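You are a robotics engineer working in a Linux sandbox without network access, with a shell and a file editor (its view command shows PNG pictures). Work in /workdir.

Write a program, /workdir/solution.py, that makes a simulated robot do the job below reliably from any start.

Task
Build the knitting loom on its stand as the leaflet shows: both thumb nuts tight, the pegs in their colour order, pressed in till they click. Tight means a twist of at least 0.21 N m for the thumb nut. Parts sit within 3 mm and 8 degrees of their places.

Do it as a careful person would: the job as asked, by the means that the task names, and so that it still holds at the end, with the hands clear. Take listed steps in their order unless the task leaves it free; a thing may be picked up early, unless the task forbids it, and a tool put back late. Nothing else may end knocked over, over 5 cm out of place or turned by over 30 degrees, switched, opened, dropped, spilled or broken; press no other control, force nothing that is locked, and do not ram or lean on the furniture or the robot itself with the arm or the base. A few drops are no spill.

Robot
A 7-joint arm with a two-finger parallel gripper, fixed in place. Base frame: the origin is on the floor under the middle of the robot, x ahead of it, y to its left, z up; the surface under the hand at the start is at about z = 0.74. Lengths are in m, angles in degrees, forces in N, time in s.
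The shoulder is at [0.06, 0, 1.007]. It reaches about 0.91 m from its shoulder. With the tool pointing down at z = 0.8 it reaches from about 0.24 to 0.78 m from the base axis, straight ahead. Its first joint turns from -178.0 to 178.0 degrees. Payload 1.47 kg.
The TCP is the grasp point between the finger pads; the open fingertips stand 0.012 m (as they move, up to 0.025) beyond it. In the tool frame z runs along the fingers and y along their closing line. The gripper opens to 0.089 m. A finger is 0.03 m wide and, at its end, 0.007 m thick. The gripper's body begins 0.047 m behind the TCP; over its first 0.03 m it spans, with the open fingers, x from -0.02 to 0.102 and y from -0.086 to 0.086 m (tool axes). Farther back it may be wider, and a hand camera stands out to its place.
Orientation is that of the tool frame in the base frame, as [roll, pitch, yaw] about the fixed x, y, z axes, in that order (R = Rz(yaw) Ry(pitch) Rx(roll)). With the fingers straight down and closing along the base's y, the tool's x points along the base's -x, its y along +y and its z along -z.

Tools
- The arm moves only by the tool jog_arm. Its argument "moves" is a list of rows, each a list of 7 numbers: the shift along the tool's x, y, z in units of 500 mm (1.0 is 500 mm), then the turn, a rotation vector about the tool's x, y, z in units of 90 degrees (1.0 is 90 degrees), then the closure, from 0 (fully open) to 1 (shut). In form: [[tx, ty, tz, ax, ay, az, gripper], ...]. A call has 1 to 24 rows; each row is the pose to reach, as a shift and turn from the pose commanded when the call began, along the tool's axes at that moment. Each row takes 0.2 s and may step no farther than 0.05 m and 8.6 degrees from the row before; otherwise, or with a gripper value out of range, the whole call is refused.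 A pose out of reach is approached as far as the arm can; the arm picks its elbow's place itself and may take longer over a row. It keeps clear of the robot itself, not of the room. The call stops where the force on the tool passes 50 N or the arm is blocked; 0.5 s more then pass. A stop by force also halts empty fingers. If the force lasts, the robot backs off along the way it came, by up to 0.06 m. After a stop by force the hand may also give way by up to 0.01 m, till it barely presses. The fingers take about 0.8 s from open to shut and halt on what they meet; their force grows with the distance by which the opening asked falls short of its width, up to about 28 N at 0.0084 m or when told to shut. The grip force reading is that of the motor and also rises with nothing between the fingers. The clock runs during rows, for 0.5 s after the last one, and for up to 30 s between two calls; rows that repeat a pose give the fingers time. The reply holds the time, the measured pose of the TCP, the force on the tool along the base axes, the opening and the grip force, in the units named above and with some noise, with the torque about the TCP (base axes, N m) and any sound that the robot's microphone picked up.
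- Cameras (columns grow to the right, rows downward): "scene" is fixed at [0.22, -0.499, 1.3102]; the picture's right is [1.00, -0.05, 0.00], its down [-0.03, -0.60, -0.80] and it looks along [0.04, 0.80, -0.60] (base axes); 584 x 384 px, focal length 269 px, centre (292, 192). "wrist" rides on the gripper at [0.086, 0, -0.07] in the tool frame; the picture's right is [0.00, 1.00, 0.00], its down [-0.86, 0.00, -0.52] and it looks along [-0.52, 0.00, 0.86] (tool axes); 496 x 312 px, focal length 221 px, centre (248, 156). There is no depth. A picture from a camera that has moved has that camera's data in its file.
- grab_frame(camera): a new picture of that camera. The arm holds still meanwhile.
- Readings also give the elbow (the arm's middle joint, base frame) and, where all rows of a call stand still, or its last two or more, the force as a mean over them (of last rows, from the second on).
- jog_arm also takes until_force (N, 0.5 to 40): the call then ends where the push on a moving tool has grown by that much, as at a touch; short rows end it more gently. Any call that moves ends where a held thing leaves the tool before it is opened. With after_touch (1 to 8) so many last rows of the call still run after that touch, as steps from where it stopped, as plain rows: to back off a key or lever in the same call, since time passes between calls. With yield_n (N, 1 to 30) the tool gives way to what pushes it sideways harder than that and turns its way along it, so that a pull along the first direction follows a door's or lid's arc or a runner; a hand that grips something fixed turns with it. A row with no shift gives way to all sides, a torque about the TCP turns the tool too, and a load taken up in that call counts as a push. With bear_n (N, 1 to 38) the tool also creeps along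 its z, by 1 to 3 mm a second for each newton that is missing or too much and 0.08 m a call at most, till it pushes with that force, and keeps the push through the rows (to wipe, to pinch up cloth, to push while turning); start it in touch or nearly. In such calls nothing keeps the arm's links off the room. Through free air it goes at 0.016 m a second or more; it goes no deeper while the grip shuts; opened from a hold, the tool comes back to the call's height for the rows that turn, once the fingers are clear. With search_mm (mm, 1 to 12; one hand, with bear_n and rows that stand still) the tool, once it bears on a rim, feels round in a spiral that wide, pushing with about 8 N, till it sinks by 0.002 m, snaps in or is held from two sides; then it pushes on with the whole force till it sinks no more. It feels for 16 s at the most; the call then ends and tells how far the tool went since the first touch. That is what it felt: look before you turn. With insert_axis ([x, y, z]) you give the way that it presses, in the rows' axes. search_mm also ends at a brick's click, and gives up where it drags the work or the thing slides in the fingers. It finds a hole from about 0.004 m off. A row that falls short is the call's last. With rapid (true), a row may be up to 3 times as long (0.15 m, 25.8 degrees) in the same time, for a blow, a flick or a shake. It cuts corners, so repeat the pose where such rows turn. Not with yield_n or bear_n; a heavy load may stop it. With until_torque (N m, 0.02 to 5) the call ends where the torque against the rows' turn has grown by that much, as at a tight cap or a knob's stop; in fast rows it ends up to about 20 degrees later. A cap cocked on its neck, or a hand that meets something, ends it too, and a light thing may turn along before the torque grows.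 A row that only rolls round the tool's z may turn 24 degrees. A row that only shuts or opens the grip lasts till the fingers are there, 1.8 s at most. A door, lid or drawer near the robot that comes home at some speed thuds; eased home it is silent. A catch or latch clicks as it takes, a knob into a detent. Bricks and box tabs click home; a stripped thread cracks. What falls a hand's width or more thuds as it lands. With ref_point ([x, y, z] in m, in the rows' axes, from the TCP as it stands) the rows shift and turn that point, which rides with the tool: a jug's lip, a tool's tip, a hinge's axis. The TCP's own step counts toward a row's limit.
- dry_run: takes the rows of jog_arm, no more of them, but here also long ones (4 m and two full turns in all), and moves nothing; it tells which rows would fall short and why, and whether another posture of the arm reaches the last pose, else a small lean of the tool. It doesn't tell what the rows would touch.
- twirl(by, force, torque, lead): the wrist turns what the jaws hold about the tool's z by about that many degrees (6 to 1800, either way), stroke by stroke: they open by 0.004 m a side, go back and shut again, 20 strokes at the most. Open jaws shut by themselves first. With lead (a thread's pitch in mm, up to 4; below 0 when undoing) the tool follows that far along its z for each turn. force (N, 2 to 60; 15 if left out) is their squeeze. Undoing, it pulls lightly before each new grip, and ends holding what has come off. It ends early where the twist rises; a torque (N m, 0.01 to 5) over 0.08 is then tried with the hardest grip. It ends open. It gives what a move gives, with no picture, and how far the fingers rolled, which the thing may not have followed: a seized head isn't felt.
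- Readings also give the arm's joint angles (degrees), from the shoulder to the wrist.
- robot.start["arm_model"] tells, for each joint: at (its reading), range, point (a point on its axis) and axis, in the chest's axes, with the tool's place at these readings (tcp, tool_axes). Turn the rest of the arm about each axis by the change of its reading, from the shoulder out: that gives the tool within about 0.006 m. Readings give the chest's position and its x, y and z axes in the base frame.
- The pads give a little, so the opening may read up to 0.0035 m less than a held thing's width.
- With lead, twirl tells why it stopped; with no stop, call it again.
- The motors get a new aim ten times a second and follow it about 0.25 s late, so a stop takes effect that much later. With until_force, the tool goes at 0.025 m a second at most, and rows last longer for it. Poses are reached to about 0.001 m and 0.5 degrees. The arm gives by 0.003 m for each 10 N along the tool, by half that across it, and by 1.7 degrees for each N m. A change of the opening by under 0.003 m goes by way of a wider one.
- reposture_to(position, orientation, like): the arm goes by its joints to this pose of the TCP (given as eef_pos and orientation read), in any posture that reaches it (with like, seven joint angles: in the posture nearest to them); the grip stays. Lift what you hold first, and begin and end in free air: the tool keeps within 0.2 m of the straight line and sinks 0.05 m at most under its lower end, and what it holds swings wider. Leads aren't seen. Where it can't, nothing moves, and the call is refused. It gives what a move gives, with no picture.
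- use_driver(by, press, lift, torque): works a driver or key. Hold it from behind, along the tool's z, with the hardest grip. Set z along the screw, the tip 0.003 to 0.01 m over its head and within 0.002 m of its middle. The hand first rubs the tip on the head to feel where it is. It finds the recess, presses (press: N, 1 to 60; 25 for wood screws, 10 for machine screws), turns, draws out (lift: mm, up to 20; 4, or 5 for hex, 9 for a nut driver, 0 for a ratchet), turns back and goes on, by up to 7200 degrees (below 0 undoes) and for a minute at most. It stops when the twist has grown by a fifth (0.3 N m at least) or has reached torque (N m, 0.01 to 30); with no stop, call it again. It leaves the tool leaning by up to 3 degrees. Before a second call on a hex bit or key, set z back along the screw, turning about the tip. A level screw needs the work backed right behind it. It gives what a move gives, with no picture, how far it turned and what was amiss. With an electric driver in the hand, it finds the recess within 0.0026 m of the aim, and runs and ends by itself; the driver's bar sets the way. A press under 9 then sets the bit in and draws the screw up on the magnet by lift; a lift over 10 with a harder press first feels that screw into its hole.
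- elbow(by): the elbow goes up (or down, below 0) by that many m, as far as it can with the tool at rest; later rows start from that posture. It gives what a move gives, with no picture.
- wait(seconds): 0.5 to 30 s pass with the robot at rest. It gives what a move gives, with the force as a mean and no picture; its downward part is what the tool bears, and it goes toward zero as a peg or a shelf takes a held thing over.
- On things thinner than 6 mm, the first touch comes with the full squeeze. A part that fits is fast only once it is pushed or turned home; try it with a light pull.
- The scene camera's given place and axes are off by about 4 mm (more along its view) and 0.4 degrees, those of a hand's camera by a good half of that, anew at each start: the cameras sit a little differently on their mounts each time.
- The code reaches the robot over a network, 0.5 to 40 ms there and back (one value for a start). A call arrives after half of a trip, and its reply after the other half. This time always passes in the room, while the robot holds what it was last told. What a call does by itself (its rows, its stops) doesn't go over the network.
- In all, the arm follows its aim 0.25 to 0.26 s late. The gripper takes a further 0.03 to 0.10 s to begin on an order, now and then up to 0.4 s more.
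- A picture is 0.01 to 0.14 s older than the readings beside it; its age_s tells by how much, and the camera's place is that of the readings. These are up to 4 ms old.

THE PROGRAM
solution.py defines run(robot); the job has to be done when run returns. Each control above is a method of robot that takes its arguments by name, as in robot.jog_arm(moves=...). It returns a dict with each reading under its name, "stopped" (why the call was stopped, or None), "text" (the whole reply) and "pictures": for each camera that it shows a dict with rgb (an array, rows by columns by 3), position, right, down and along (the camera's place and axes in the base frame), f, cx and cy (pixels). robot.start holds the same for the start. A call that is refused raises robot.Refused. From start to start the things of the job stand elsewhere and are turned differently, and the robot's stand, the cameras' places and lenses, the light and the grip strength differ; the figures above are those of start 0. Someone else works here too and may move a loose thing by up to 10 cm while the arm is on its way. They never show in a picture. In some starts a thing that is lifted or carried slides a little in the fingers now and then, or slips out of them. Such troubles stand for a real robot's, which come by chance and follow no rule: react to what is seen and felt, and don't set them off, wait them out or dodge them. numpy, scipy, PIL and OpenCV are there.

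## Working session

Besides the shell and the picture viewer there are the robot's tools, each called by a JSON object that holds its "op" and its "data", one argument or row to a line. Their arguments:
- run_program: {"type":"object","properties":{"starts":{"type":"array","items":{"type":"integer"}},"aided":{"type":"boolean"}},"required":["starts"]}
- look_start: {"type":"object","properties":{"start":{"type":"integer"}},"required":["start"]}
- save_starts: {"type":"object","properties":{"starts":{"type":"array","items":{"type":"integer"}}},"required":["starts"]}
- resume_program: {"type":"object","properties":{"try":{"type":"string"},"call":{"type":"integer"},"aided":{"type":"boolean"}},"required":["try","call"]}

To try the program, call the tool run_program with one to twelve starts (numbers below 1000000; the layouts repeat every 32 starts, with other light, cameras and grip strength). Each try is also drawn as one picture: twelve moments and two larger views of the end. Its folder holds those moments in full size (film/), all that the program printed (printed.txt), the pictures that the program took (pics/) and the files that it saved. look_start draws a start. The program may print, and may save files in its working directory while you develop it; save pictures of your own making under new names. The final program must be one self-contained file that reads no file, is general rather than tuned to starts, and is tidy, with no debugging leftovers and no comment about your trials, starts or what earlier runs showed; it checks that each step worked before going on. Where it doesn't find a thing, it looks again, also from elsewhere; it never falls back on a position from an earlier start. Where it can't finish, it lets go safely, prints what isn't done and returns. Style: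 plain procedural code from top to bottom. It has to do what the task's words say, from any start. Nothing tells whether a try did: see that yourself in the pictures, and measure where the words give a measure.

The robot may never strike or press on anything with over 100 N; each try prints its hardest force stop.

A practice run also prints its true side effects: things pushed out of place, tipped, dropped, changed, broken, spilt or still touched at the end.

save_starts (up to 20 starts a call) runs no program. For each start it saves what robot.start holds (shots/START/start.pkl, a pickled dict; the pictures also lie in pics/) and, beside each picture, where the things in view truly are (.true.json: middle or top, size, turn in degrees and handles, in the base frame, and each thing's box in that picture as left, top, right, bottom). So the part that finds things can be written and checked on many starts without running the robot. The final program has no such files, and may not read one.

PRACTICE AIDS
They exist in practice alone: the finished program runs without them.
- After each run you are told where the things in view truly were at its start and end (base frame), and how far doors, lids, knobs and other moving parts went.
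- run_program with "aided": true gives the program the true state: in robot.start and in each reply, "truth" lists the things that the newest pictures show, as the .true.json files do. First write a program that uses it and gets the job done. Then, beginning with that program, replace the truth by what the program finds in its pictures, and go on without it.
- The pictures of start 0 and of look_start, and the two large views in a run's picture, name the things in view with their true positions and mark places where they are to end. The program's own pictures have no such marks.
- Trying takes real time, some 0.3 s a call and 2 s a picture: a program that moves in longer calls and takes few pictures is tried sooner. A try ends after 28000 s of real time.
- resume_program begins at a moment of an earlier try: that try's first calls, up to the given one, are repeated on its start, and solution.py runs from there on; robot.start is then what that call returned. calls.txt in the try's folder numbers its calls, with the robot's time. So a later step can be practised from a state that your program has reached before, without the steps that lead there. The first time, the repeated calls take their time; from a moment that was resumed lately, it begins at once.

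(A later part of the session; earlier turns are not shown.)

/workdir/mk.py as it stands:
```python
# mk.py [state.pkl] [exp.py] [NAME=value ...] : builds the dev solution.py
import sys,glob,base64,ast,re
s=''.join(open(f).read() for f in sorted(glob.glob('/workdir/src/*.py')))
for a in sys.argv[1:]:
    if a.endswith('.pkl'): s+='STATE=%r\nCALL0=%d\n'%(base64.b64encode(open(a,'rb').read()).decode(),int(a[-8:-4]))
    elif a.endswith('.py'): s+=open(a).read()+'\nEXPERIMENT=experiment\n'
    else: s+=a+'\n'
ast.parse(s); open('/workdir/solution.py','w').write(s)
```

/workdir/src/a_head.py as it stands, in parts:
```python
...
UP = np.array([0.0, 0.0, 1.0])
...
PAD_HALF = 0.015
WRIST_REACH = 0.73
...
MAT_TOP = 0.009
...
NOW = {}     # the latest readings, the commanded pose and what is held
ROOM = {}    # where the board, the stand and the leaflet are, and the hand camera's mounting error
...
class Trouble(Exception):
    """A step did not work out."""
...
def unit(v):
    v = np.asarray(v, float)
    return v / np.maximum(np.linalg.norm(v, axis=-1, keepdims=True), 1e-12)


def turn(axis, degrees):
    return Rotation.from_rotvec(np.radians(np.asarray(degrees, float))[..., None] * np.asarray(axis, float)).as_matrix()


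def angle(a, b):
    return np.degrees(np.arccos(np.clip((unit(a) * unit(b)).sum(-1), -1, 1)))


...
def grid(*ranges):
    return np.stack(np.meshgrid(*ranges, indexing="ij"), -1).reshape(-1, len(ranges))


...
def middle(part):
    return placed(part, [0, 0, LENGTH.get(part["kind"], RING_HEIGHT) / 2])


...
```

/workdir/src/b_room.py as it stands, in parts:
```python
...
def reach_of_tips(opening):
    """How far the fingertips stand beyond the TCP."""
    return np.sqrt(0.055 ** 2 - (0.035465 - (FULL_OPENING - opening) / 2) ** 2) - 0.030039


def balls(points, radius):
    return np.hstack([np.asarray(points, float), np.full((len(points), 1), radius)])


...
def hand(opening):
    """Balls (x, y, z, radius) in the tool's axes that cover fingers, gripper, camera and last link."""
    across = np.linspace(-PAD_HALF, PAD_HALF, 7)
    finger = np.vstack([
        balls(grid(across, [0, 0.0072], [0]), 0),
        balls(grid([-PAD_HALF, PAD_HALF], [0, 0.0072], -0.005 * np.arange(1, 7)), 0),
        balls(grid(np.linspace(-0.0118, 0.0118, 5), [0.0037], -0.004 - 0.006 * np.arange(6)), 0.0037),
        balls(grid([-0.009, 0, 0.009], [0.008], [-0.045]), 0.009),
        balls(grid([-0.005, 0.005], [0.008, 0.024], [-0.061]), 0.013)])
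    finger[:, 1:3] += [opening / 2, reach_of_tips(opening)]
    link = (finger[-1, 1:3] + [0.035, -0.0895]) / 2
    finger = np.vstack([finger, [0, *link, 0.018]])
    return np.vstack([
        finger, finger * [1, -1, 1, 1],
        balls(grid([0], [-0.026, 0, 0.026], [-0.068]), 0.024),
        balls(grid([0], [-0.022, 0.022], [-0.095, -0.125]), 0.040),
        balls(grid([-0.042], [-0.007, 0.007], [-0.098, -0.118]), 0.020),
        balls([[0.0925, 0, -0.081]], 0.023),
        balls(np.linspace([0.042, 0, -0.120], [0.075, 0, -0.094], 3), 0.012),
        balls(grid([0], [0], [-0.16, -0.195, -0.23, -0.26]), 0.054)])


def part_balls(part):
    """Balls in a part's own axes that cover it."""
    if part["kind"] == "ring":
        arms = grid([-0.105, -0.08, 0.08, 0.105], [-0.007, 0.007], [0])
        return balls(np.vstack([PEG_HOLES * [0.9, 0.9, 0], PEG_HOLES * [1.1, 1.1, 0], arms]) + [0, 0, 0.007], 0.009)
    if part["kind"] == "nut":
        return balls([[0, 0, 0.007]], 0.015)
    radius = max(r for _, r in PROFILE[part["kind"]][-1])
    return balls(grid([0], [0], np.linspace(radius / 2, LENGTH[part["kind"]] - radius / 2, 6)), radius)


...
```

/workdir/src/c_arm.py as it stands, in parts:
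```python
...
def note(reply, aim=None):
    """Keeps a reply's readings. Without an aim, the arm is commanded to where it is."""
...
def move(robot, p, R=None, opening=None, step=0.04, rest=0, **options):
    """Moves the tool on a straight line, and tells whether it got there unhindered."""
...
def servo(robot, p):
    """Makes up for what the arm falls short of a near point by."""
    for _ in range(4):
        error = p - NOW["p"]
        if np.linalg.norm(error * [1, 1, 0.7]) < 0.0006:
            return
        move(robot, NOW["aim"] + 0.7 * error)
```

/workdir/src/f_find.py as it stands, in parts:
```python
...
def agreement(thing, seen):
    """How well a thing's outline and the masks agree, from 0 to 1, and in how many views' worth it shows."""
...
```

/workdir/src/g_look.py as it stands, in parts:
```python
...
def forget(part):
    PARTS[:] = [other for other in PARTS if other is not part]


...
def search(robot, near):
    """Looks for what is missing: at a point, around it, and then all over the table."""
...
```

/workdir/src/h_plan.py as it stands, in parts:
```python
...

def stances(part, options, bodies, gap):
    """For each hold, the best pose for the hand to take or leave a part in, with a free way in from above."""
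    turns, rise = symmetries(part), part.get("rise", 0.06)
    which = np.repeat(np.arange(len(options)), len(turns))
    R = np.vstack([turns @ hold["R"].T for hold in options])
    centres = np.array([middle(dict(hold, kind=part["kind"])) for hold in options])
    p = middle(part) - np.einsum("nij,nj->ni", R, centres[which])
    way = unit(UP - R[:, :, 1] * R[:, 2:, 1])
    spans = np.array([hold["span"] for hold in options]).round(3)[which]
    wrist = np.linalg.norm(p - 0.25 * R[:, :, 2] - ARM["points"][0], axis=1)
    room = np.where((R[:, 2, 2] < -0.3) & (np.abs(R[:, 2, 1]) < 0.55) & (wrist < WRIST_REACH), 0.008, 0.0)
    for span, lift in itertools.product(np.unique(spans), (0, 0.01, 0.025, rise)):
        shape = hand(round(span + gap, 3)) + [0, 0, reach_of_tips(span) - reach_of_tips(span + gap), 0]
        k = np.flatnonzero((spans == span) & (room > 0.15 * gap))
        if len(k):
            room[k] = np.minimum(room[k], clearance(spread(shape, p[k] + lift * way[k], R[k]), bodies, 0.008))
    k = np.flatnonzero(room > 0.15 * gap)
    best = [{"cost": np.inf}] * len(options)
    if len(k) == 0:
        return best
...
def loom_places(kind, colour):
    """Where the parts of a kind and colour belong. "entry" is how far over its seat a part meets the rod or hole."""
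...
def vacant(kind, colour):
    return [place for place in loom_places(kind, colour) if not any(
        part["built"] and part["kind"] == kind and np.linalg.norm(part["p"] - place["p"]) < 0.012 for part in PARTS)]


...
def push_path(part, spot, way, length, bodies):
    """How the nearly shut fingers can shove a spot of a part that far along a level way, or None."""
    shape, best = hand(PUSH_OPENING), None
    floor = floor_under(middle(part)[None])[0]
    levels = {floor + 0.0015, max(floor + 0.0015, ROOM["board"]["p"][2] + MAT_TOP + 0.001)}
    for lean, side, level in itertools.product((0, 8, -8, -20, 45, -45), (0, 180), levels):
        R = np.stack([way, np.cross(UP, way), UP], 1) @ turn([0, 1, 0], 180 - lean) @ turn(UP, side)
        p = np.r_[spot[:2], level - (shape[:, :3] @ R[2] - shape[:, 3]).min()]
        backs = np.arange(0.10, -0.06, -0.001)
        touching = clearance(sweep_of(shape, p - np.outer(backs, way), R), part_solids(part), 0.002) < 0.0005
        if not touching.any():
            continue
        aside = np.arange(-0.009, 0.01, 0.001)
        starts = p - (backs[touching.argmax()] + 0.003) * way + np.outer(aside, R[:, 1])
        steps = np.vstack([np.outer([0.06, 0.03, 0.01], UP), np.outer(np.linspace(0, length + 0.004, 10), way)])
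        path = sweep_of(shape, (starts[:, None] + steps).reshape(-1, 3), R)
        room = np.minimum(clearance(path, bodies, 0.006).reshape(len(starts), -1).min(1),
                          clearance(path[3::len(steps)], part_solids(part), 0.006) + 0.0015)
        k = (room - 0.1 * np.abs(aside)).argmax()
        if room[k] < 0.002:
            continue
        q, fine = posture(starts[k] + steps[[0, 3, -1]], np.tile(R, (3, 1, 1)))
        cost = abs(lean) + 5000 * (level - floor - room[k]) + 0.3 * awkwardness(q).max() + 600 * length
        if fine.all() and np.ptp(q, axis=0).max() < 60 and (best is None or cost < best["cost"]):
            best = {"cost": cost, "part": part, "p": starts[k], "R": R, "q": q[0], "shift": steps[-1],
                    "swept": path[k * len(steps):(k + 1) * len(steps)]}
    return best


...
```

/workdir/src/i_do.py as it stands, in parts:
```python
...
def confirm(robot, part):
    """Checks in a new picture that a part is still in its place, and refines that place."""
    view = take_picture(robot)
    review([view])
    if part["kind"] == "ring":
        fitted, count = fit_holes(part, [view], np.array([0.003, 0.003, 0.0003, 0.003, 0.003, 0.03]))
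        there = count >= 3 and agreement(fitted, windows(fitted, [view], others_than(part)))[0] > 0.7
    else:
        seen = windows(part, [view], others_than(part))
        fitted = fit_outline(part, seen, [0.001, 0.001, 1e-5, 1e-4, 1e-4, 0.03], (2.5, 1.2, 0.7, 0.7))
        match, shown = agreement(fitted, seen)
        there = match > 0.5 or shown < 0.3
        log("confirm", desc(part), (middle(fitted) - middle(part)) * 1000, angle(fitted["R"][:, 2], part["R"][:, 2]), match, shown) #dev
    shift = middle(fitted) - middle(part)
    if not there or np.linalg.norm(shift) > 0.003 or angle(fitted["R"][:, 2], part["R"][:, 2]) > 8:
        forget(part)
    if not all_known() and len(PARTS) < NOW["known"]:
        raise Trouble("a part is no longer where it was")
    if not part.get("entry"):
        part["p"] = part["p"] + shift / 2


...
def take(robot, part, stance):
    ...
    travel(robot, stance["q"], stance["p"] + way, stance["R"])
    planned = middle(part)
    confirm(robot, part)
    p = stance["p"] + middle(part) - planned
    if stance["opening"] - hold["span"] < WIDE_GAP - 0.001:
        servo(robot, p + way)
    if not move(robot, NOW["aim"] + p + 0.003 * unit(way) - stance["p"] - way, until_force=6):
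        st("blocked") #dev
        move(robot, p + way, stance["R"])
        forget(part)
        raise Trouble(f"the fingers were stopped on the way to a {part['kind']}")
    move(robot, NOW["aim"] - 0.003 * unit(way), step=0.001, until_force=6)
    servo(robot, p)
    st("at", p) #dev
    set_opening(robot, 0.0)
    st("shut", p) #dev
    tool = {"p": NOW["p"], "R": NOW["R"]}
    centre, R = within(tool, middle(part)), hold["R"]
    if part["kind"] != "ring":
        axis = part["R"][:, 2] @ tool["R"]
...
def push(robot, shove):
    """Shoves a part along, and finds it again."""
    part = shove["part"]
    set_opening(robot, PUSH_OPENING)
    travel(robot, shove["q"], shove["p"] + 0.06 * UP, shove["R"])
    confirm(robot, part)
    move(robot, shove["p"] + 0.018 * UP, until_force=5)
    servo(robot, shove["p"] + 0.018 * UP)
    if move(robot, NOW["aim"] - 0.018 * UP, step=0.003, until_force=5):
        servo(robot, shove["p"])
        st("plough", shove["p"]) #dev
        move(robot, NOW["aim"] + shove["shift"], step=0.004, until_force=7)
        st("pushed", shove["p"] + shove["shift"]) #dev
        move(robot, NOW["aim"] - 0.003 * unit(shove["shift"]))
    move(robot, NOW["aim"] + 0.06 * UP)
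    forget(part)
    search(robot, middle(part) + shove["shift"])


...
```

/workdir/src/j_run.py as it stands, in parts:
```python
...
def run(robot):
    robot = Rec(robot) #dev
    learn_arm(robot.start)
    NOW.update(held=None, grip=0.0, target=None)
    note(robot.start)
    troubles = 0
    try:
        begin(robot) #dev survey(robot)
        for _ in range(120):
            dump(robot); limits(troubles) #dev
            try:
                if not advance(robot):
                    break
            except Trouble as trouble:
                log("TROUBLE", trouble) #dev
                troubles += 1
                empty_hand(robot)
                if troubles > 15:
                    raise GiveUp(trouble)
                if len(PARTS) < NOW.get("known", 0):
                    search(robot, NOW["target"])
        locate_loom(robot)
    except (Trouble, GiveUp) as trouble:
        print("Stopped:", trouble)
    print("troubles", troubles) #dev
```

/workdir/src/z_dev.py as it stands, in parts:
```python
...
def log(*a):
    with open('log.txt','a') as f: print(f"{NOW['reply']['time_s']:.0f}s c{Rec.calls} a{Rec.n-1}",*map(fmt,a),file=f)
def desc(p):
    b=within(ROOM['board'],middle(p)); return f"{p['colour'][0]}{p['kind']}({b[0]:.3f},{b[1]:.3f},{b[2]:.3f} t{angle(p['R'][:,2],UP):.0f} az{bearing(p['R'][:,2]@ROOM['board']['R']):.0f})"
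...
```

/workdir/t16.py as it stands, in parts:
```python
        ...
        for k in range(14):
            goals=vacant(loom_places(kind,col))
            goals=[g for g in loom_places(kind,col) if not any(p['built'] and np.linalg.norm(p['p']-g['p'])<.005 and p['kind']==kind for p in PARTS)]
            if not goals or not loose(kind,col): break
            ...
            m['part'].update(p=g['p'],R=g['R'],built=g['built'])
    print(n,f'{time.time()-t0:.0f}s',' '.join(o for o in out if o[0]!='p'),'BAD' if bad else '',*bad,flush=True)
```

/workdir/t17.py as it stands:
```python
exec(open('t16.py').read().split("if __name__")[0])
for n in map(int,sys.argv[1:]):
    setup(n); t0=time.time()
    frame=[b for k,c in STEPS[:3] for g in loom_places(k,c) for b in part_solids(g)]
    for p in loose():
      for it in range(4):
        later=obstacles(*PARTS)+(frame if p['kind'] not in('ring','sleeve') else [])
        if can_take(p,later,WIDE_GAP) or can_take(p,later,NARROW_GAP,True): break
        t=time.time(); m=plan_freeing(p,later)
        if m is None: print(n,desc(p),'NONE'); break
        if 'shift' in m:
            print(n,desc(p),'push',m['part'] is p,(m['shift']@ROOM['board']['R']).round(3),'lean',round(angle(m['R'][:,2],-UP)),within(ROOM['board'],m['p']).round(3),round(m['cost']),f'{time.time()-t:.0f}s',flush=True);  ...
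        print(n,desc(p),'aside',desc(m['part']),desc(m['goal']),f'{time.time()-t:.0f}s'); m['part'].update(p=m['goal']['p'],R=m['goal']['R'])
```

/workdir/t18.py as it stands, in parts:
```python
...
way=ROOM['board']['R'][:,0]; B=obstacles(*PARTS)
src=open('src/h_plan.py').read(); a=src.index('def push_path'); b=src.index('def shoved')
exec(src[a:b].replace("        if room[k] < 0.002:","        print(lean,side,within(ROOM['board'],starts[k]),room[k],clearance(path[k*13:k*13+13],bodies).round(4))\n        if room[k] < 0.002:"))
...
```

```bash
cd /workdir && python3 - <<'E'
s=open('src/b_room.py').read()
old=s[s.index("    across = np.linspace(-PAD_HALF, PAD_HALF, 7)"):s.index("def part_balls")]
new='''    across = np.linspace(-PAD_HALF, PAD_HALF, 7)
    boss = 0.0095 * turn([0, 1, 0], np.arange(-90, 91, 30))[:, :, 2] + [0, 0.014, -0.017]
    finger = np.vstack([
        balls(grid(across, [0, 0.0072], [0]), 0),
        balls(grid([-PAD_HALF, PAD_HALF], [0, 0.0072], -0.005 * np.arange(1, 7)), 0),
        balls(grid(np.linspace(-0.0118, 0.0118, 5), [0.0037], -0.004 - 0.006 * np.arange(6)), 0.0037),
        balls(boss, 0),
        balls(grid([-0.005, 0, 0.005], [0.0095], [-0.014, -0.021]), 0.0045),
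        balls(grid([-0.008, 0, 0.008], [0.009], [-0.047]), 0.009),
        balls(grid([-0.004, 0.004], [0.008, 0.022], [-0.061]), 0.013),
        balls([[0, 0.034, -0.070]], 0.014)])
    finger[:, 1:3] += [opening / 2, reach_of_tips(opening)]
    link = (finger[-1, 1:3] + [0.035, -0.0895]) / 2
    finger = np.vstack([finger, [0, *link, 0.022]])
    return np.vstack([
        finger, finger * [1, -1, 1, 1],
        balls(grid([-0.016, 0.016], [-0.036, -0.012, 0.012, 0.036], [-0.056]), 0.011),
        balls(grid([0], [-0.026, 0, 0.026], [-0.070]), 0.026),
        balls(grid([0], [-0.022, 0.022], [-0.095, -0.125]), 0.043),
        balls(grid([-0.042], [-0.007, 0.007], [-0.098, -0.118]), 0.020),
        balls([[0.0925, 0, -0.081]], 0.023),
        balls(np.linspace([0.042, 0, -0.120], [0.075, 0, -0.094], 3), 0.012),
        balls(grid([0], [0], [-0.16, -0.195, -0.23, -0.26]), 0.054)])


'''
open('src/b_room.py','w').write(s.replace(old,new))
s=open('t16.py').read()
s=s.replace("            goals=vacant(loom_places(kind,col))\n","").replace("' '.join(o for o in out if o[0]!='p')","' '.join(o for o in out if o!='p0')")
open('t16.py','w').write(s)
E
export OMP_NUM_THREADS=1; (python3 t16.py 0 1 2 4 5 6 7 8 9 10 11 > tmp/a.txt &  python3 t16.py 12 13 15 16 17 18 19 25 26 27 29 > tmp/b.txt; wait); cat tmp/a.txt tmp/b.txt
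```

```text
0 34s s0 s0 r0 n0 n0 p-30 p70 p70>S p45 p-30 p90e>S p-45 p-45 p90e>S p30 p90e>S p30 
1 18s s0 s0 r0 n0 n0 p-45 p45>R p45n>S p-30 BAD tpeg(0.270,0.067,0.016 r0.63 t89 az19):--- ypeg(0.245,0.013,0.018 r0.61 t96 az-169):---
2 30s s0 s0 r0 n0 n0 p70 p90>S p45 p-15 p-90>S p30 p-135>S p-70 p90en>S p30 
4 26s s0 s0 r0 n0 n0>S n0 p30 p30 p45 p30 p-60 p-90>S p30 p90e>S p30 BAD tpeg(0.154,-0.009,0.017 r0.47 t91 az116):---
5 19s s0 s0 r0 n0 n0 p-60 p120>S p45 p30 p90e>S p30 BAD tpeg(0.211,-0.040,0.016 r0.48 t84 az-176):---
6 34s s0 s150 r0 n0 n0>S n0 p-30 p-30 p-150>S p-60 p-60 p120>S p30 p-45 p120>S p30 p90e>S p-30 BAD ypeg(0.231,-0.044,0.016 r0.64 t88 az-151):---
7 26s s0 s120 r0 n0 n0 p-120>S p-45 p-90n>S p-45 p30 p-45 p90e>S p-45 BAD ypeg(0.270,0.007,0.016 r0.56 t85 az28):---
8 24s s0 s0 r0 n0 n135>S n70>S n0 p-15 p-15 p-60 p120>S p-30 p30 p120>S p-30 
9 12s s0 s-15 r0 n0 n0 p-135n>S p-45 p-15 p-15 
10 17s s-15 s-15 r0 n0 n-30>S n0 p-15 p-45 p-60 p60 p90e>S p30 p-30 p30 p-45 p30 
11 20s s0 s0 r0 n0 n0>S n0 p-15 p30 p-60 p30 p70>S p45 BAD ppeg(0.234,0.069,0.016 r0.64 t88 az-166):---
12 42s s-15 s150 r0 n0 n0 p-45 p-120>S p-60 p90e>S p-45 p30 p120>S p-30 p-90>S p-60 p120>S p-30 BAD ypeg(0.194,0.065,0.016 r0.68 t90 az-14):---
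13 31s s0 s120 r0 n0>S n0 n45>S n0 p-15 p120>S p-30 p-60 p-45 p-60 p90e>S p-45 p-30 p-15 p45 
15 19s s0 s0 r0 n0 n0>S n0 p70 p70 p30 BAD ppeg(0.251,-0.043,0.016 r0.46 t88 az172):--- ypeg(0.266,0.005,0.016 r0.49 t90 az11):---
16 23s s0 s45 r0 n0 n30 p30 p-135>S p-60 p15 p45 p45>R p90en>S p30 
17 14s s0 s0 r0 n0 n0>S n0 p-30 p-60 p45 p-60 p-30 p45 BAD tpeg(0.167,0.010,0.016 r0.62 t86 az139):---
18 33s s0 s-60 r0 n0 n0>S n0 p-30 p90e>S p-45 p-70n>S p-45 p-30 p-45>R p-30 p-45 p60 p30 
19 20s s0 s0 r0 n0 n0 p-15 p-30 p45>R p30 p45 p90e>S p30 p-30 p30 p90e>S p-30 
25 16s s-60 s-60 r0 n0 n70>S n0 p45 p-45 p-90>S p-60 p-15 p70 p-60>R 
26 22s s0 s0 r0 n0 n0>S n0 p-60 p-30 p90e>S p45 p-15 p60 BAD ypeg(0.239,-0.050,0.016 r0.50 t86 az-174):---
27 36s s0 s-60 r0 n0 n0>S n0 p45 p-45 p90e>S p-45 p-120>S p-60 p-15 p-60 p-30 p90en>S p-45 p30 p-70>S p30 p120>S p-30 
29 21s s0 s0 r0 n0>S n0 n-15>S n0 p45 p90e>S p-45 p30 p90en>S p30 p120>S p45 BAD ppeg(0.252,-0.101,0.016 r0.39 t86 az159):---
```

```bash
cd /workdir && export OMP_NUM_THREADS=1; (python3 t17.py 1 4 5 6 7 9  > tmp/a.txt &  python3 t17.py 11 12 15 17 26 29 > tmp/b.txt; wait); cat tmp/a.txt tmp/b.txt
```

```text
1 tpeg(0.270,0.067,0.016 r0.63 t89 az19) NONE
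1 ypeg(0.245,0.013,0.018 r0.61 t96 az-169) NONE
4 tpeg(0.154,-0.009,0.017 r0.47 t91 az116) push True [-0.    -0.044  0.   ] lean 45 [0.151 0.022 0.039] 98 3s
5 tpeg(0.211,-0.040,0.016 r0.48 t84 az-176) aside ynut(0.350,-0.044,0.007 r0.52 t0 az-38) ynut(0.420,-0.030,0.007 r0.57 t0 az0) 18s
5 tpeg(0.211,-0.040,0.016 r0.48 t84 az-176) push True [-0.039 -0.     0.   ] lean 45 [ 0.247 -0.046  0.042] 63 10s
6 ypeg(0.231,-0.044,0.016 r0.64 t88 az-151) NONE
7 ypeg(0.270,0.007,0.016 r0.56 t85 az28) NONE
11 ppeg(0.234,0.069,0.016 r0.64 t88 az-166) NONE
12 ypeg(0.194,0.065,0.016 r0.68 t90 az-14) NONE
15 ppeg(0.251,-0.043,0.016 r0.46 t88 az172) push True [-0.025 -0.     0.   ] lean 45 [ 0.288 -0.047  0.042] 190 4s
15 ypeg(0.266,0.005,0.016 r0.49 t90 az11) aside ypeg(0.324,0.022,0.024 r0.55 t0 az150) ypeg(0.182,0.093,0.035 r0.56 t0 az0) 13s
15 ypeg(0.266,0.005,0.016 r0.49 t90 az11) push True [-0.094 -0.     0.   ] lean 45 [0.306 0.009 0.042] 99 3s
17 tpeg(0.167,0.010,0.016 r0.62 t86 az139) push True [0.    0.012 0.   ] lean 45 [ 0.151 -0.012  0.039] 210 8s
26 ypeg(0.239,-0.050,0.016 r0.50 t86 az-174) push True [-0.064  0.     0.   ] lean 45 [ 0.276 -0.047  0.042] 74 2s
29 ppeg(0.252,-0.101,0.016 r0.39 t86 az159) push True [-0.046 -0.     0.   ] lean 0 [ 0.293 -0.109  0.035] 98 3s
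```

```bash
cd /workdir && python3 - <<'E'
s=open('src/h_plan.py').read()
s=s.replace('''    levels = {floor + 0.0015, max(floor + 0.0015, ROOM["board"]["p"][2] + MAT_TOP + 0.001)}
    for lean, side, level in itertools.product((0, 8, -8, -20, 45, -45), (0, 180), levels):
''','''    raised = max(floor + 0.0015, ROOM["board"]["p"][2] + MAT_TOP + 0.001)
    stands = {(lean, level) for lean in (0, 8, -8, 25, 45, -45) for level in (floor + 0.0015, raised)}
    stands |= {(lean, floor + more) for lean, more in ((0, 0.0077), (12, 0.0052), (25, 0.0033), (45, 0.003), (-45, 0.003))}
    for (lean, level), side in itertools.product(sorted(stands), (0, 180)):
''')
s=s.replace("        if room[k] < 0.002:\n","        if room[k] < 0.002 or failed_at(starts[k][None], R[None])[0]:\n")
s=s.replace('''def stances(part, options, bodies, gap):''','''def failed_at(p, R):
    """Which of some tool poses are much like one that has failed."""
    alike = np.zeros(len(p), bool)
    for place, axes in ROOM.get("failed", []):
        alike |= (np.linalg.norm(p - place, axis=1) < 0.004) & ((R * axes).sum((1, 2)) > 2.96)
    return alike


def stances(part, options, bodies, gap):''')
s=s.replace("& (wrist < WRIST_REACH), 0.008, 0.0)","& (wrist < WRIST_REACH), 0.008, 0.0)\n    room[failed_at(p, R)] = 0")
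open('src/h_plan.py','w').write(s)
E
export OMP_NUM_THREADS=1; (python3 t17.py 1 4 5 6 7 9  > tmp/a.txt &  python3 t17.py 11 12 15 17 26 29 > tmp/b.txt; wait); cat tmp/a.txt tmp/b.txt
```

```text
1 tpeg(0.270,0.067,0.016 r0.63 t89 az19) push True [ 0.034 -0.     0.   ] lean 0 [0.23  0.067 0.041] 51 5s
1 ypeg(0.245,0.013,0.018 r0.61 t96 az-169) push True [ 0.019 -0.     0.   ] lean 0 [0.203 0.011 0.041] 42 24s
4 tpeg(0.154,-0.009,0.017 r0.47 t91 az116) push True [-0.    -0.044  0.   ] lean 45 [0.151 0.022 0.039] 98 6s
5 tpeg(0.211,-0.040,0.016 r0.48 t84 az-176) push True [-0.054 -0.     0.   ] lean 0 [ 0.251 -0.045  0.041] 65 12s
6 ypeg(0.231,-0.044,0.016 r0.64 t88 az-151) push True [-0.084 -0.     0.   ] lean 12 [ 0.267 -0.046  0.041] 80 5s
7 ypeg(0.270,0.007,0.016 r0.56 t85 az28) push True [ 0.044 -0.     0.   ] lean 0 [0.231 0.007 0.041] 57 4s
11 ppeg(0.234,0.069,0.016 r0.64 t88 az-166) push True [0.054 0.    0.   ] lean 0 [0.193 0.068 0.041] 63 6s
12 ypeg(0.194,0.065,0.016 r0.68 t90 az-14) aside ypeg(0.285,0.057,0.016 r0.71 t89 az-6) ypeg(-0.420,-0.110,0.007 r0.57 t90 az-54) 35s
12 ypeg(0.194,0.065,0.016 r0.68 t90 az-14) push True [0.094 0.    0.   ] lean 0 [0.153 0.065 0.041] 88 6s
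15 ppeg(0.251,-0.043,0.016 r0.46 t88 az172) push True [0.064 0.    0.   ] lean 0 [ 0.209 -0.045  0.041] 70 7s
15 ypeg(0.266,0.005,0.016 r0.49 t90 az11) push True [0.034 0.    0.   ] lean 0 [0.225 0.006 0.041] 52 5s
17 tpeg(0.167,0.010,0.016 r0.62 t86 az139) push True [-0.019  0.     0.   ] lean 12 [0.202 0.007 0.041] 40 17s
26 ypeg(0.239,-0.050,0.016 r0.50 t86 az-174) push True [ 0.044 -0.     0.   ] lean 0 [ 0.197 -0.049  0.041] 58 7s
29 ppeg(0.252,-0.101,0.016 r0.39 t86 az159) push True [-0.046 -0.     0.   ] lean 0 [ 0.293 -0.109  0.035] 98 4s
```

```bash
cd /workdir && python3 - <<'E'
s=open('src/c_arm.py').read()
s=s.replace('''        if np.linalg.norm(error * [1, 1, 0.7]) < 0.0006:
            return
''','''        if np.linalg.norm(error * [1, 1, 0.7]) < 0.0006 or np.linalg.norm(NOW["reply"]["ft_force"]) > 4:
            return
''')
open('src/c_arm.py','w').write(s)
s=open('src/i_do.py').read()
s=s.replace('''        there = match > 0.5 or shown < 0.3
''','''        there, fitted = (match > 0.5, fitted) if shown > 0.3 else (True, part)
''').replace('''        log("confirm", desc(part), (middle(fitted) - middle(part)) * 1000, angle(fitted["R"][:, 2], part["R"][:, 2]), match, shown) #dev
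''','').replace('''        match, shown = agreement(fitted, seen)
''','''        match, shown = agreement(fitted, seen)
        log("confirm", desc(part), (middle(fitted) - middle(part)) * 1000, angle(fitted["R"][:, 2], part["R"][:, 2]), match, shown) #dev
''')
s=s.replace('''        move(robot, p + way, stance["R"])
        forget(part)
''','''        move(robot, p + way, stance["R"])
        ROOM["failed"].append((stance["p"], stance["R"]))
        forget(part)
''')
s=s.replace('''    move(robot, NOW["aim"] + 0.06 * UP)
    forget(part)
    search(robot, middle(part) + shove["shift"])
''','''    gone = np.linalg.norm((NOW["p"] - shove["p"])[:2])
    move(robot, NOW["aim"] + 0.06 * UP)
    ROOM["failed"].append((shove["p"], shove["R"]))
    forget(part)
    search(robot, middle(part) + gone * unit(shove["shift"]))
    if gone < 0.005:
        raise Trouble(f"a {part['kind']} can't be pushed")
''')
open('src/i_do.py','w').write(s)
s=open('src/j_run.py').read()
s=s.replace('''    note(robot.start)
''','''    ROOM["failed"] = []
    note(robot.start)
''')
open('src/j_run.py','w').write(s)
E
python3 mk.py MAXREAL=1500 MAXTROUBLE=2
```

```text
(no output)
```

{"op": "run_program", "data": {
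  "starts": [73,64,83,77,71,66],
  "aided": true
}}

```text
start 73: the program ran to its end; ended at 407 s after 279 calls; force stops 0; side effects: none; picture: runs/023_start73/film.png
truly, at the start (base frame, m): loom ring middle [0.283, 0.527, 0.755], turned 43.0 degrees; wooden sleeve middle [0.296, 0.367, 0.776], turned -121.0 degrees; wooden sleeve middle [0.805, 0.088, 0.767], turned -101.0 degrees; thumb nut middle [0.341, 0.207, 0.747], turned -59.0 degrees; thumb nut middle [0.391, 0.258, 0.756], turned 162.0 degrees; pink loom peg middle [0.583, 0.168, 0.755], turned -15.0 degrees; teal loom peg middle [0.47, 0.086, 0.763], turned -134.0 degrees; yellow loom peg middle [0.477, 0.039, 0.763], turned -152.0 degrees; pink loom peg middle [0.374, 0.165, 0.763], turned -33.0 degrees; teal loom peg middle [0.824, 0.167, 0.763], turned -81.0 degrees; yellow loom peg middle [0.504, -0.002, 0.763], turned 111.0 degrees; pink loom peg middle [0.687, 0.296, 0.763], turned -18.0 degrees; teal loom peg middle [0.619, 0.375, 0.763], turned 102.0 degrees; yellow loom peg middle [0.56, -0.003, 0.763], turned -108.0 degrees; pink loom peg middle [0.629, -0.027, 0.763], turned -92.0 degrees; teal loom peg middle [0.667, -0.043, 0.763], turned -47.0 degrees
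truly, at the end (base frame, m): loom ring middle [0.521, 0.317, 0.829], turned -45.0 degrees; wooden sleeve middle [0.447, 0.392, 0.794], turned -135.0 degrees; wooden sleeve middle [0.596, 0.243, 0.794], turned -81.0 degrees; thumb nut middle [0.341, 0.207, 0.747], turned -59.0 degrees; thumb nut middle [0.395, 0.256, 0.756], turned 160.0 degrees; teal loom peg middle [0.47, 0.086, 0.763], turned -134.0 degrees; yellow loom peg middle [0.477, 0.039, 0.763], turned -152.0 degrees; pink loom peg middle [0.374, 0.165, 0.763], turned -33.0 degrees; yellow loom peg middle [0.504, -0.002, 0.763], turned 111.0 degrees; pink loom peg middle [0.687, 0.296, 0.763], turned -18.0 degrees; teal loom peg middle [0.619, 0.375, 0.763], turned 102.0 degrees; yellow loom peg middle [0.56, -0.003, 0.763], turned -108.0 degrees; pink loom peg middle [0.629, -0.027, 0.763], turned -92.0 degrees; teal loom peg middle [0.667, -0.043, 0.763], turned -47.0 degrees; loom project board middle [0.486, 0.281, 0.751], turned -45.0 degrees; loom stand middle [0.522, 0.317, 0.801], turned -45.0 degrees
Stopped: dev trouble limit
troubles 3

start 64: the program ran to its end; ended at 820 s after 390 calls; force stops 0; side effects: none; picture: runs/023_start64/film.png
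truly, at the start (base frame, m): loom ring middle [0.272, 0.433, 0.756], turned -85.0 degrees; wooden sleeve middle [0.336, 0.201, 0.767], turned 173.0 degrees; wooden sleeve middle [0.587, -0.051, 0.767], turned 71.0 degrees; thumb nut middle [0.387, 0.13, 0.747], turned -67.0 degrees; thumb nut middle [0.426, 0.1, 0.747], turned -153.0 degrees; pink loom peg middle [0.841, 0.2, 0.763], turned -122.0 degrees; teal loom peg middle [0.682, -0.079, 0.763], turned 102.0 degrees; yellow loom peg middle [0.625, -0.006, 0.755], turned 58.0 degrees; pink loom peg middle [0.512, 0.018, 0.763], turned 52.0 degrees; teal loom peg middle [0.755, 0.056, 0.755], turned 123.0 degrees; yellow loom peg middle [0.7, 0.205, 0.755], turned -30.0 degrees; pink loom peg middle [0.454, 0.147, 0.755], turned 139.0 degrees; teal loom peg middle [0.877, 0.113, 0.763], turned -17.0 degrees; yellow loom peg middle [0.477, 0.041, 0.763], turned 146.0 degrees; pink loom peg middle [0.566, 0.107, 0.755], turned -100.0 degrees; teal loom peg middle [0.719, 0.261, 0.763], turned -42.0 degrees
truly, at the end (base frame, m): loom ring middle [0.556, 0.28, 0.829], turned 136.0 degrees; wooden sleeve middle [0.631, 0.207, 0.794], turned 176.0 degrees; wooden sleeve middle [0.48, 0.351, 0.794], turned 114.0 degrees; thumb nut middle [0.48, 0.352, 0.843], turned -46.0 degrees; thumb nut middle [0.632, 0.207, 0.843], turned 167.0 degrees; teal loom peg middle [0.682, -0.079, 0.763], turned 102.0 degrees; yellow loom peg middle [0.625, -0.006, 0.755], turned 58.0 degrees; teal loom peg middle [0.755, 0.056, 0.755], turned 123.0 degrees; teal loom peg middle [0.877, 0.113, 0.763], turned -17.0 degrees; pink loom peg middle [0.174, 0.467, 0.746], turned 167.0 degrees; yellow loom peg middle [0.559, 0.038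, 0.755], turned 0.0 degrees
Stopped: dev trouble limit
troubles 3

start 83: the program ran to its end; ended at 812 s after 386 calls; force stops 0; side effects: none; picture: runs/023_start83/film.png
truly, at the start (base frame, m): loom ring middle [0.24, 0.647, 0.754], turned -73.0 degrees; wooden sleeve middle [0.513, 0.296, 0.776], turned -55.0 degrees; wooden sleeve middle [0.352, 0.482, 0.776], turned 62.0 degrees; thumb nut middle [0.288, 0.395, 0.747], turned 51.0 degrees; thumb nut middle [0.583, 0.166, 0.756], turned 50.0 degrees; teal loom peg middle [0.408, 0.38, 0.755], turned -151.0 degrees; yellow loom peg middle [0.815, 0.257, 0.763], turned -90.0 degrees; pink loom peg middle [0.532, 0.267, 0.755], turned 32.0 degrees; teal loom peg middle [0.624, 0.333, 0.755], turned 143.0 degrees; pink loom peg middle [0.721, 0.187, 0.763], turned 174.0 degrees; teal loom peg middle [0.516, 0.199, 0.755], turned 149.0 degrees; yellow loom peg middle [0.381, 0.315, 0.746], turned 48.0 degrees; pink loom peg middle [0.779, 0.267, 0.763], turned -45.0 degrees; teal loom peg middle [0.409, 0.236, 0.763], turned 30.0 degrees; yellow loom peg middle [0.59, 0.1, 0.763], turned 127.0 degrees
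truly, at the end (base frame, m): loom ring middle [0.522, 0.458, 0.829], turned -45.0 degrees; wooden sleeve middle [0.448, 0.532, 0.794], turned -21.0 degrees; wooden sleeve middle [0.594, 0.384, 0.794], turned 33.0 degrees; thumb nut middle [0.595, 0.383, 0.843], turned 10.0 degrees; thumb nut middle [0.448, 0.533, 0.843], turned 37.0 degrees; pink loom peg middle [0.57, 0.43, 0.848], turned -10.0 degrees; teal loom peg middle [0.408, 0.379, 0.755], turned -151.0 degrees; pink loom peg middle [0.475, 0.487, 0.849], turned -151.0 degrees; teal loom peg middle [0.624, 0.332, 0.755], turned 143.0 degrees; pink loom peg middle [0.494, 0.411, 0.848], turned -157.0 degrees; teal loom peg middle [0.516, 0.199, 0.755], turned 149.0 degrees; yellow loom peg middle [0.381, 0.315, 0.746], turned 48.0 degrees; pink loom peg middle [0.55, 0.506, 0.848], turned -31.0 degrees; teal loom peg middle [0.409, 0.236, 0.763], turned 30.0 degrees; yellow loom peg middle [0.59, 0.1, 0.763], turned 127.0 degrees; loom stand middle [0.522, 0.458, 0.801], turned -46.0 degrees
Stopped: dev time limit
troubles 0

start 77: the program ran to its end; ended at 859 s after 414 calls; force stops 0; side effects: none; picture: runs/023_start77/film.png
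truly, at the start (base frame, m): loom ring middle [0.277, 0.457, 0.756], turned -131.0 degrees; wooden sleeve middle [0.31, 0.29, 0.749], turned -44.0 degrees; wooden sleeve middle [0.539, 0.122, 0.776], turned -92.0 degrees; thumb nut middle [0.399, 0.231, 0.751], turned 154.0 degrees; thumb nut middle [0.726, 0.091, 0.756], turned -62.0 degrees; pink loom peg middle [0.733, 0.023, 0.763], turned 26.0 degrees; teal loom peg middle [0.683, 0.017, 0.746], turned -51.0 degrees; yellow loom peg middle [0.763, 0.062, 0.763], turned -51.0 degrees; pink loom peg middle [0.477, 0.104, 0.763], turned -129.0 degrees; teal loom peg middle [0.606, 0.094, 0.755], turned -138.0 degrees; pink loom peg middle [0.816, 0.122, 0.763], turned -3.0 degrees; teal loom peg middle [0.744, 0.193, 0.762], turned 131.0 degrees; yellow loom peg middle [0.614, 0.436, 0.763], turned -100.0 degrees; pink loom peg middle [0.779, 0.252, 0.754], turned 168.0 degrees; teal loom peg middle [0.457, 0.19, 0.754], turned -105.0 degrees; yellow loom peg middle [0.864, 0.225, 0.763], turned 69.0 degrees
truly, at the end (base frame, m): loom ring middle [0.557, 0.353, 0.829], turned -45.0 degrees; wooden sleeve middle [0.632, 0.279, 0.794], turned -37.0 degrees; wooden sleeve middle [0.483, 0.426, 0.794], turned -68.0 degrees; thumb nut middle [0.632, 0.278, 0.843], turned 148.0 degrees; thumb nut middle [0.483, 0.426, 0.843], turned -3.0 degrees; pink loom peg middle [0.605, 0.325, 0.849], turned 56.0 degrees; pink loom peg middle [0.531, 0.305, 0.849], turned -117.0 degrees; teal loom peg middle [0.607, 0.093, 0.755], turned -138.0 degrees; yellow loom peg middle [0.77, 0.308, 0.763], turned -48.0 degrees; pink loom peg middle [0.585, 0.4, 0.849], turned 10.0 degrees; teal loom peg middle [0.744, 0.193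, 0.762], turned 134.0 degrees; yellow loom peg middle [0.614, 0.436, 0.763], turned -100.0 degrees; pink loom peg middle [0.779, 0.252, 0.754], turned 168.0 degrees; teal loom peg middle [0.457, 0.19, 0.754], turned -105.0 degrees; loom stand middle [0.557, 0.352, 0.801], turned -45.0 degrees; loom project board middle [0.522, 0.317, 0.751], turned -45.0 degrees
Stopped: dev time limit
troubles 1

start 71: the program ran to its end; ended at 460 s after 349 calls; force stops 0; side effects: none; picture: runs/023_start71/film.png
truly, at the start (base frame, m): loom ring middle [0.23, 0.589, 0.756], turned -5.0 degrees; wooden sleeve middle [0.291, 0.233, 0.767], turned 96.0 degrees; wooden sleeve middle [0.157, 0.365, 0.749], turned 132.0 degrees; thumb nut middle [0.346, 0.337, 0.756], turned -68.0 degrees; thumb nut middle [0.24, 0.282, 0.747], turned 162.0 degrees; pink loom peg middle [0.686, 0.189, 0.755], turned 132.0 degrees; teal loom peg middle [0.513, 0.109, 0.755], turned 8.0 degrees; yellow loom peg middle [0.686, 0.255, 0.755], turned -118.0 degrees; pink loom peg middle [0.373, 0.153, 0.763], turned 14.0 degrees; teal loom peg middle [0.334, 0.208, 0.763], turned -124.0 degrees; yellow loom peg middle [0.672, 0.163, 0.763], turned -165.0 degrees; pink loom peg middle [0.612, 0.052, 0.763], turned -104.0 degrees; teal loom peg middle [0.697, 0.293, 0.763], turned 152.0 degrees; yellow loom peg middle [0.61, 0.168, 0.755], turned 72.0 degrees; pink loom peg middle [0.646, 0.294, 0.755], turned 79.0 degrees; teal loom peg middle [0.559, 0.005, 0.763], turned -117.0 degrees
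truly, at the end (base frame, m): loom ring middle [0.125, 0.602, 0.752], turned -4.0 degrees; wooden sleeve middle [0.525, 0.315, 0.794], turned 98.0 degrees; wooden sleeve middle [0.377, 0.463, 0.794], turned 82.0 degrees; thumb nut middle [0.346, 0.337, 0.756], turned -68.0 degrees; thumb nut middle [0.24, 0.282, 0.747], turned 162.0 degrees; pink loom peg middle [0.686, 0.19, 0.755], turned 132.0 degrees; teal loom peg middle [0.513, 0.11, 0.755], turned 8.0 degrees; yellow loom peg middle [0.686, 0.255, 0.755], turned -118.0 degrees; pink loom peg middle [0.373, 0.153, 0.763], turned 14.0 degrees; teal loom peg middle [0.334, 0.208, 0.763], turned -124.0 degrees; yellow loom peg middle [0.672, 0.163, 0.763], turned -165.0 degrees; pink loom peg middle [0.612, 0.052, 0.763], turned -104.0 degrees; teal loom peg middle [0.697, 0.293, 0.763], turned 152.0 degrees; yellow loom peg middle [0.625, 0.153, 0.755], turned 59.0 degrees; pink loom peg middle [0.646, 0.294, 0.755], turned 79.0 degrees; teal loom peg middle [0.559, 0.005, 0.763], turned -117.0 degrees
Stopped: dev trouble limit
troubles 3

start 66: the program ran to its end; ended at 778 s after 371 calls; force stops 0; side effects: none; picture: runs/023_start66/film.png
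truly, at the start (base frame, m): loom ring middle [0.231, 0.429, 0.756], turned 146.0 degrees; wooden sleeve middle [0.458, 0.118, 0.776], turned 100.0 degrees; wooden sleeve middle [0.475, 0.03, 0.776], turned -122.0 degrees; thumb nut middle [0.34, 0.107, 0.747], turned -9.0 degrees; thumb nut middle [0.247, 0.201, 0.747], turned -23.0 degrees; pink loom peg middle [0.395, 0.207, 0.755], turned 86.0 degrees; teal loom peg middle [0.745, 0.034, 0.746], turned 134.0 degrees; yellow loom peg middle [0.391, 0.057, 0.763], turned -136.0 degrees; pink loom peg middle [0.626, -0.078, 0.763], turned -99.0 degrees; teal loom peg middle [0.606, 0.17, 0.755], turned 39.0 degrees; yellow loom peg middle [0.672, 0.266, 0.763], turned -14.0 degrees; pink loom peg middle [0.649, -0.017, 0.763], turned 172.0 degrees; teal loom peg middle [0.58, 0.05, 0.755], turned 40.0 degrees; yellow loom peg middle [0.613, 0.322, 0.763], turned -78.0 degrees; pink loom peg middle [0.687, 0.198, 0.755], turned 56.0 degrees; teal loom peg middle [0.763, 0.204, 0.763], turned -114.0 degrees
truly, at the end (base frame, m): loom ring middle [0.485, 0.283, 0.829], turned 135.0 degrees; wooden sleeve middle [0.411, 0.357, 0.794], turned 111.0 degrees; wooden sleeve middle [0.56, 0.209, 0.794], turned -82.0 degrees; thumb nut middle [0.411, 0.357, 0.843], turned -2.0 degrees; thumb nut middle [0.56, 0.209, 0.843], turned -78.0 degrees; pink loom peg middle [0.395, 0.207, 0.755], turned 86.0 degrees; yellow loom peg middle [0.391, 0.057, 0.763], turned -136.0 degrees; pink loom peg middle [0.534, 0.256, 0.849], turned -51.0 degrees; teal loom peg middle [0.606, 0.17, 0.755], turned 39.0 degrees; yellow loom peg middle [0.672, 0.266, 0.763], turned -14.0 degrees; pink loom peg middle [0.458, 0.235, 0.848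], turned -149.0 degrees; teal loom peg middle [0.579, 0.05, 0.755], turned 40.0 degrees; yellow loom peg middle [0.613, 0.322, 0.763], turned -78.0 degrees; pink loom peg middle [0.687, 0.199, 0.755], turned 56.0 degrees; teal loom peg middle [0.763, 0.204, 0.763], turned -114.0 degrees; loom stand middle [0.486, 0.283, 0.801], turned -45.0 degrees
Stopped: dev time limit
troubles 1
```

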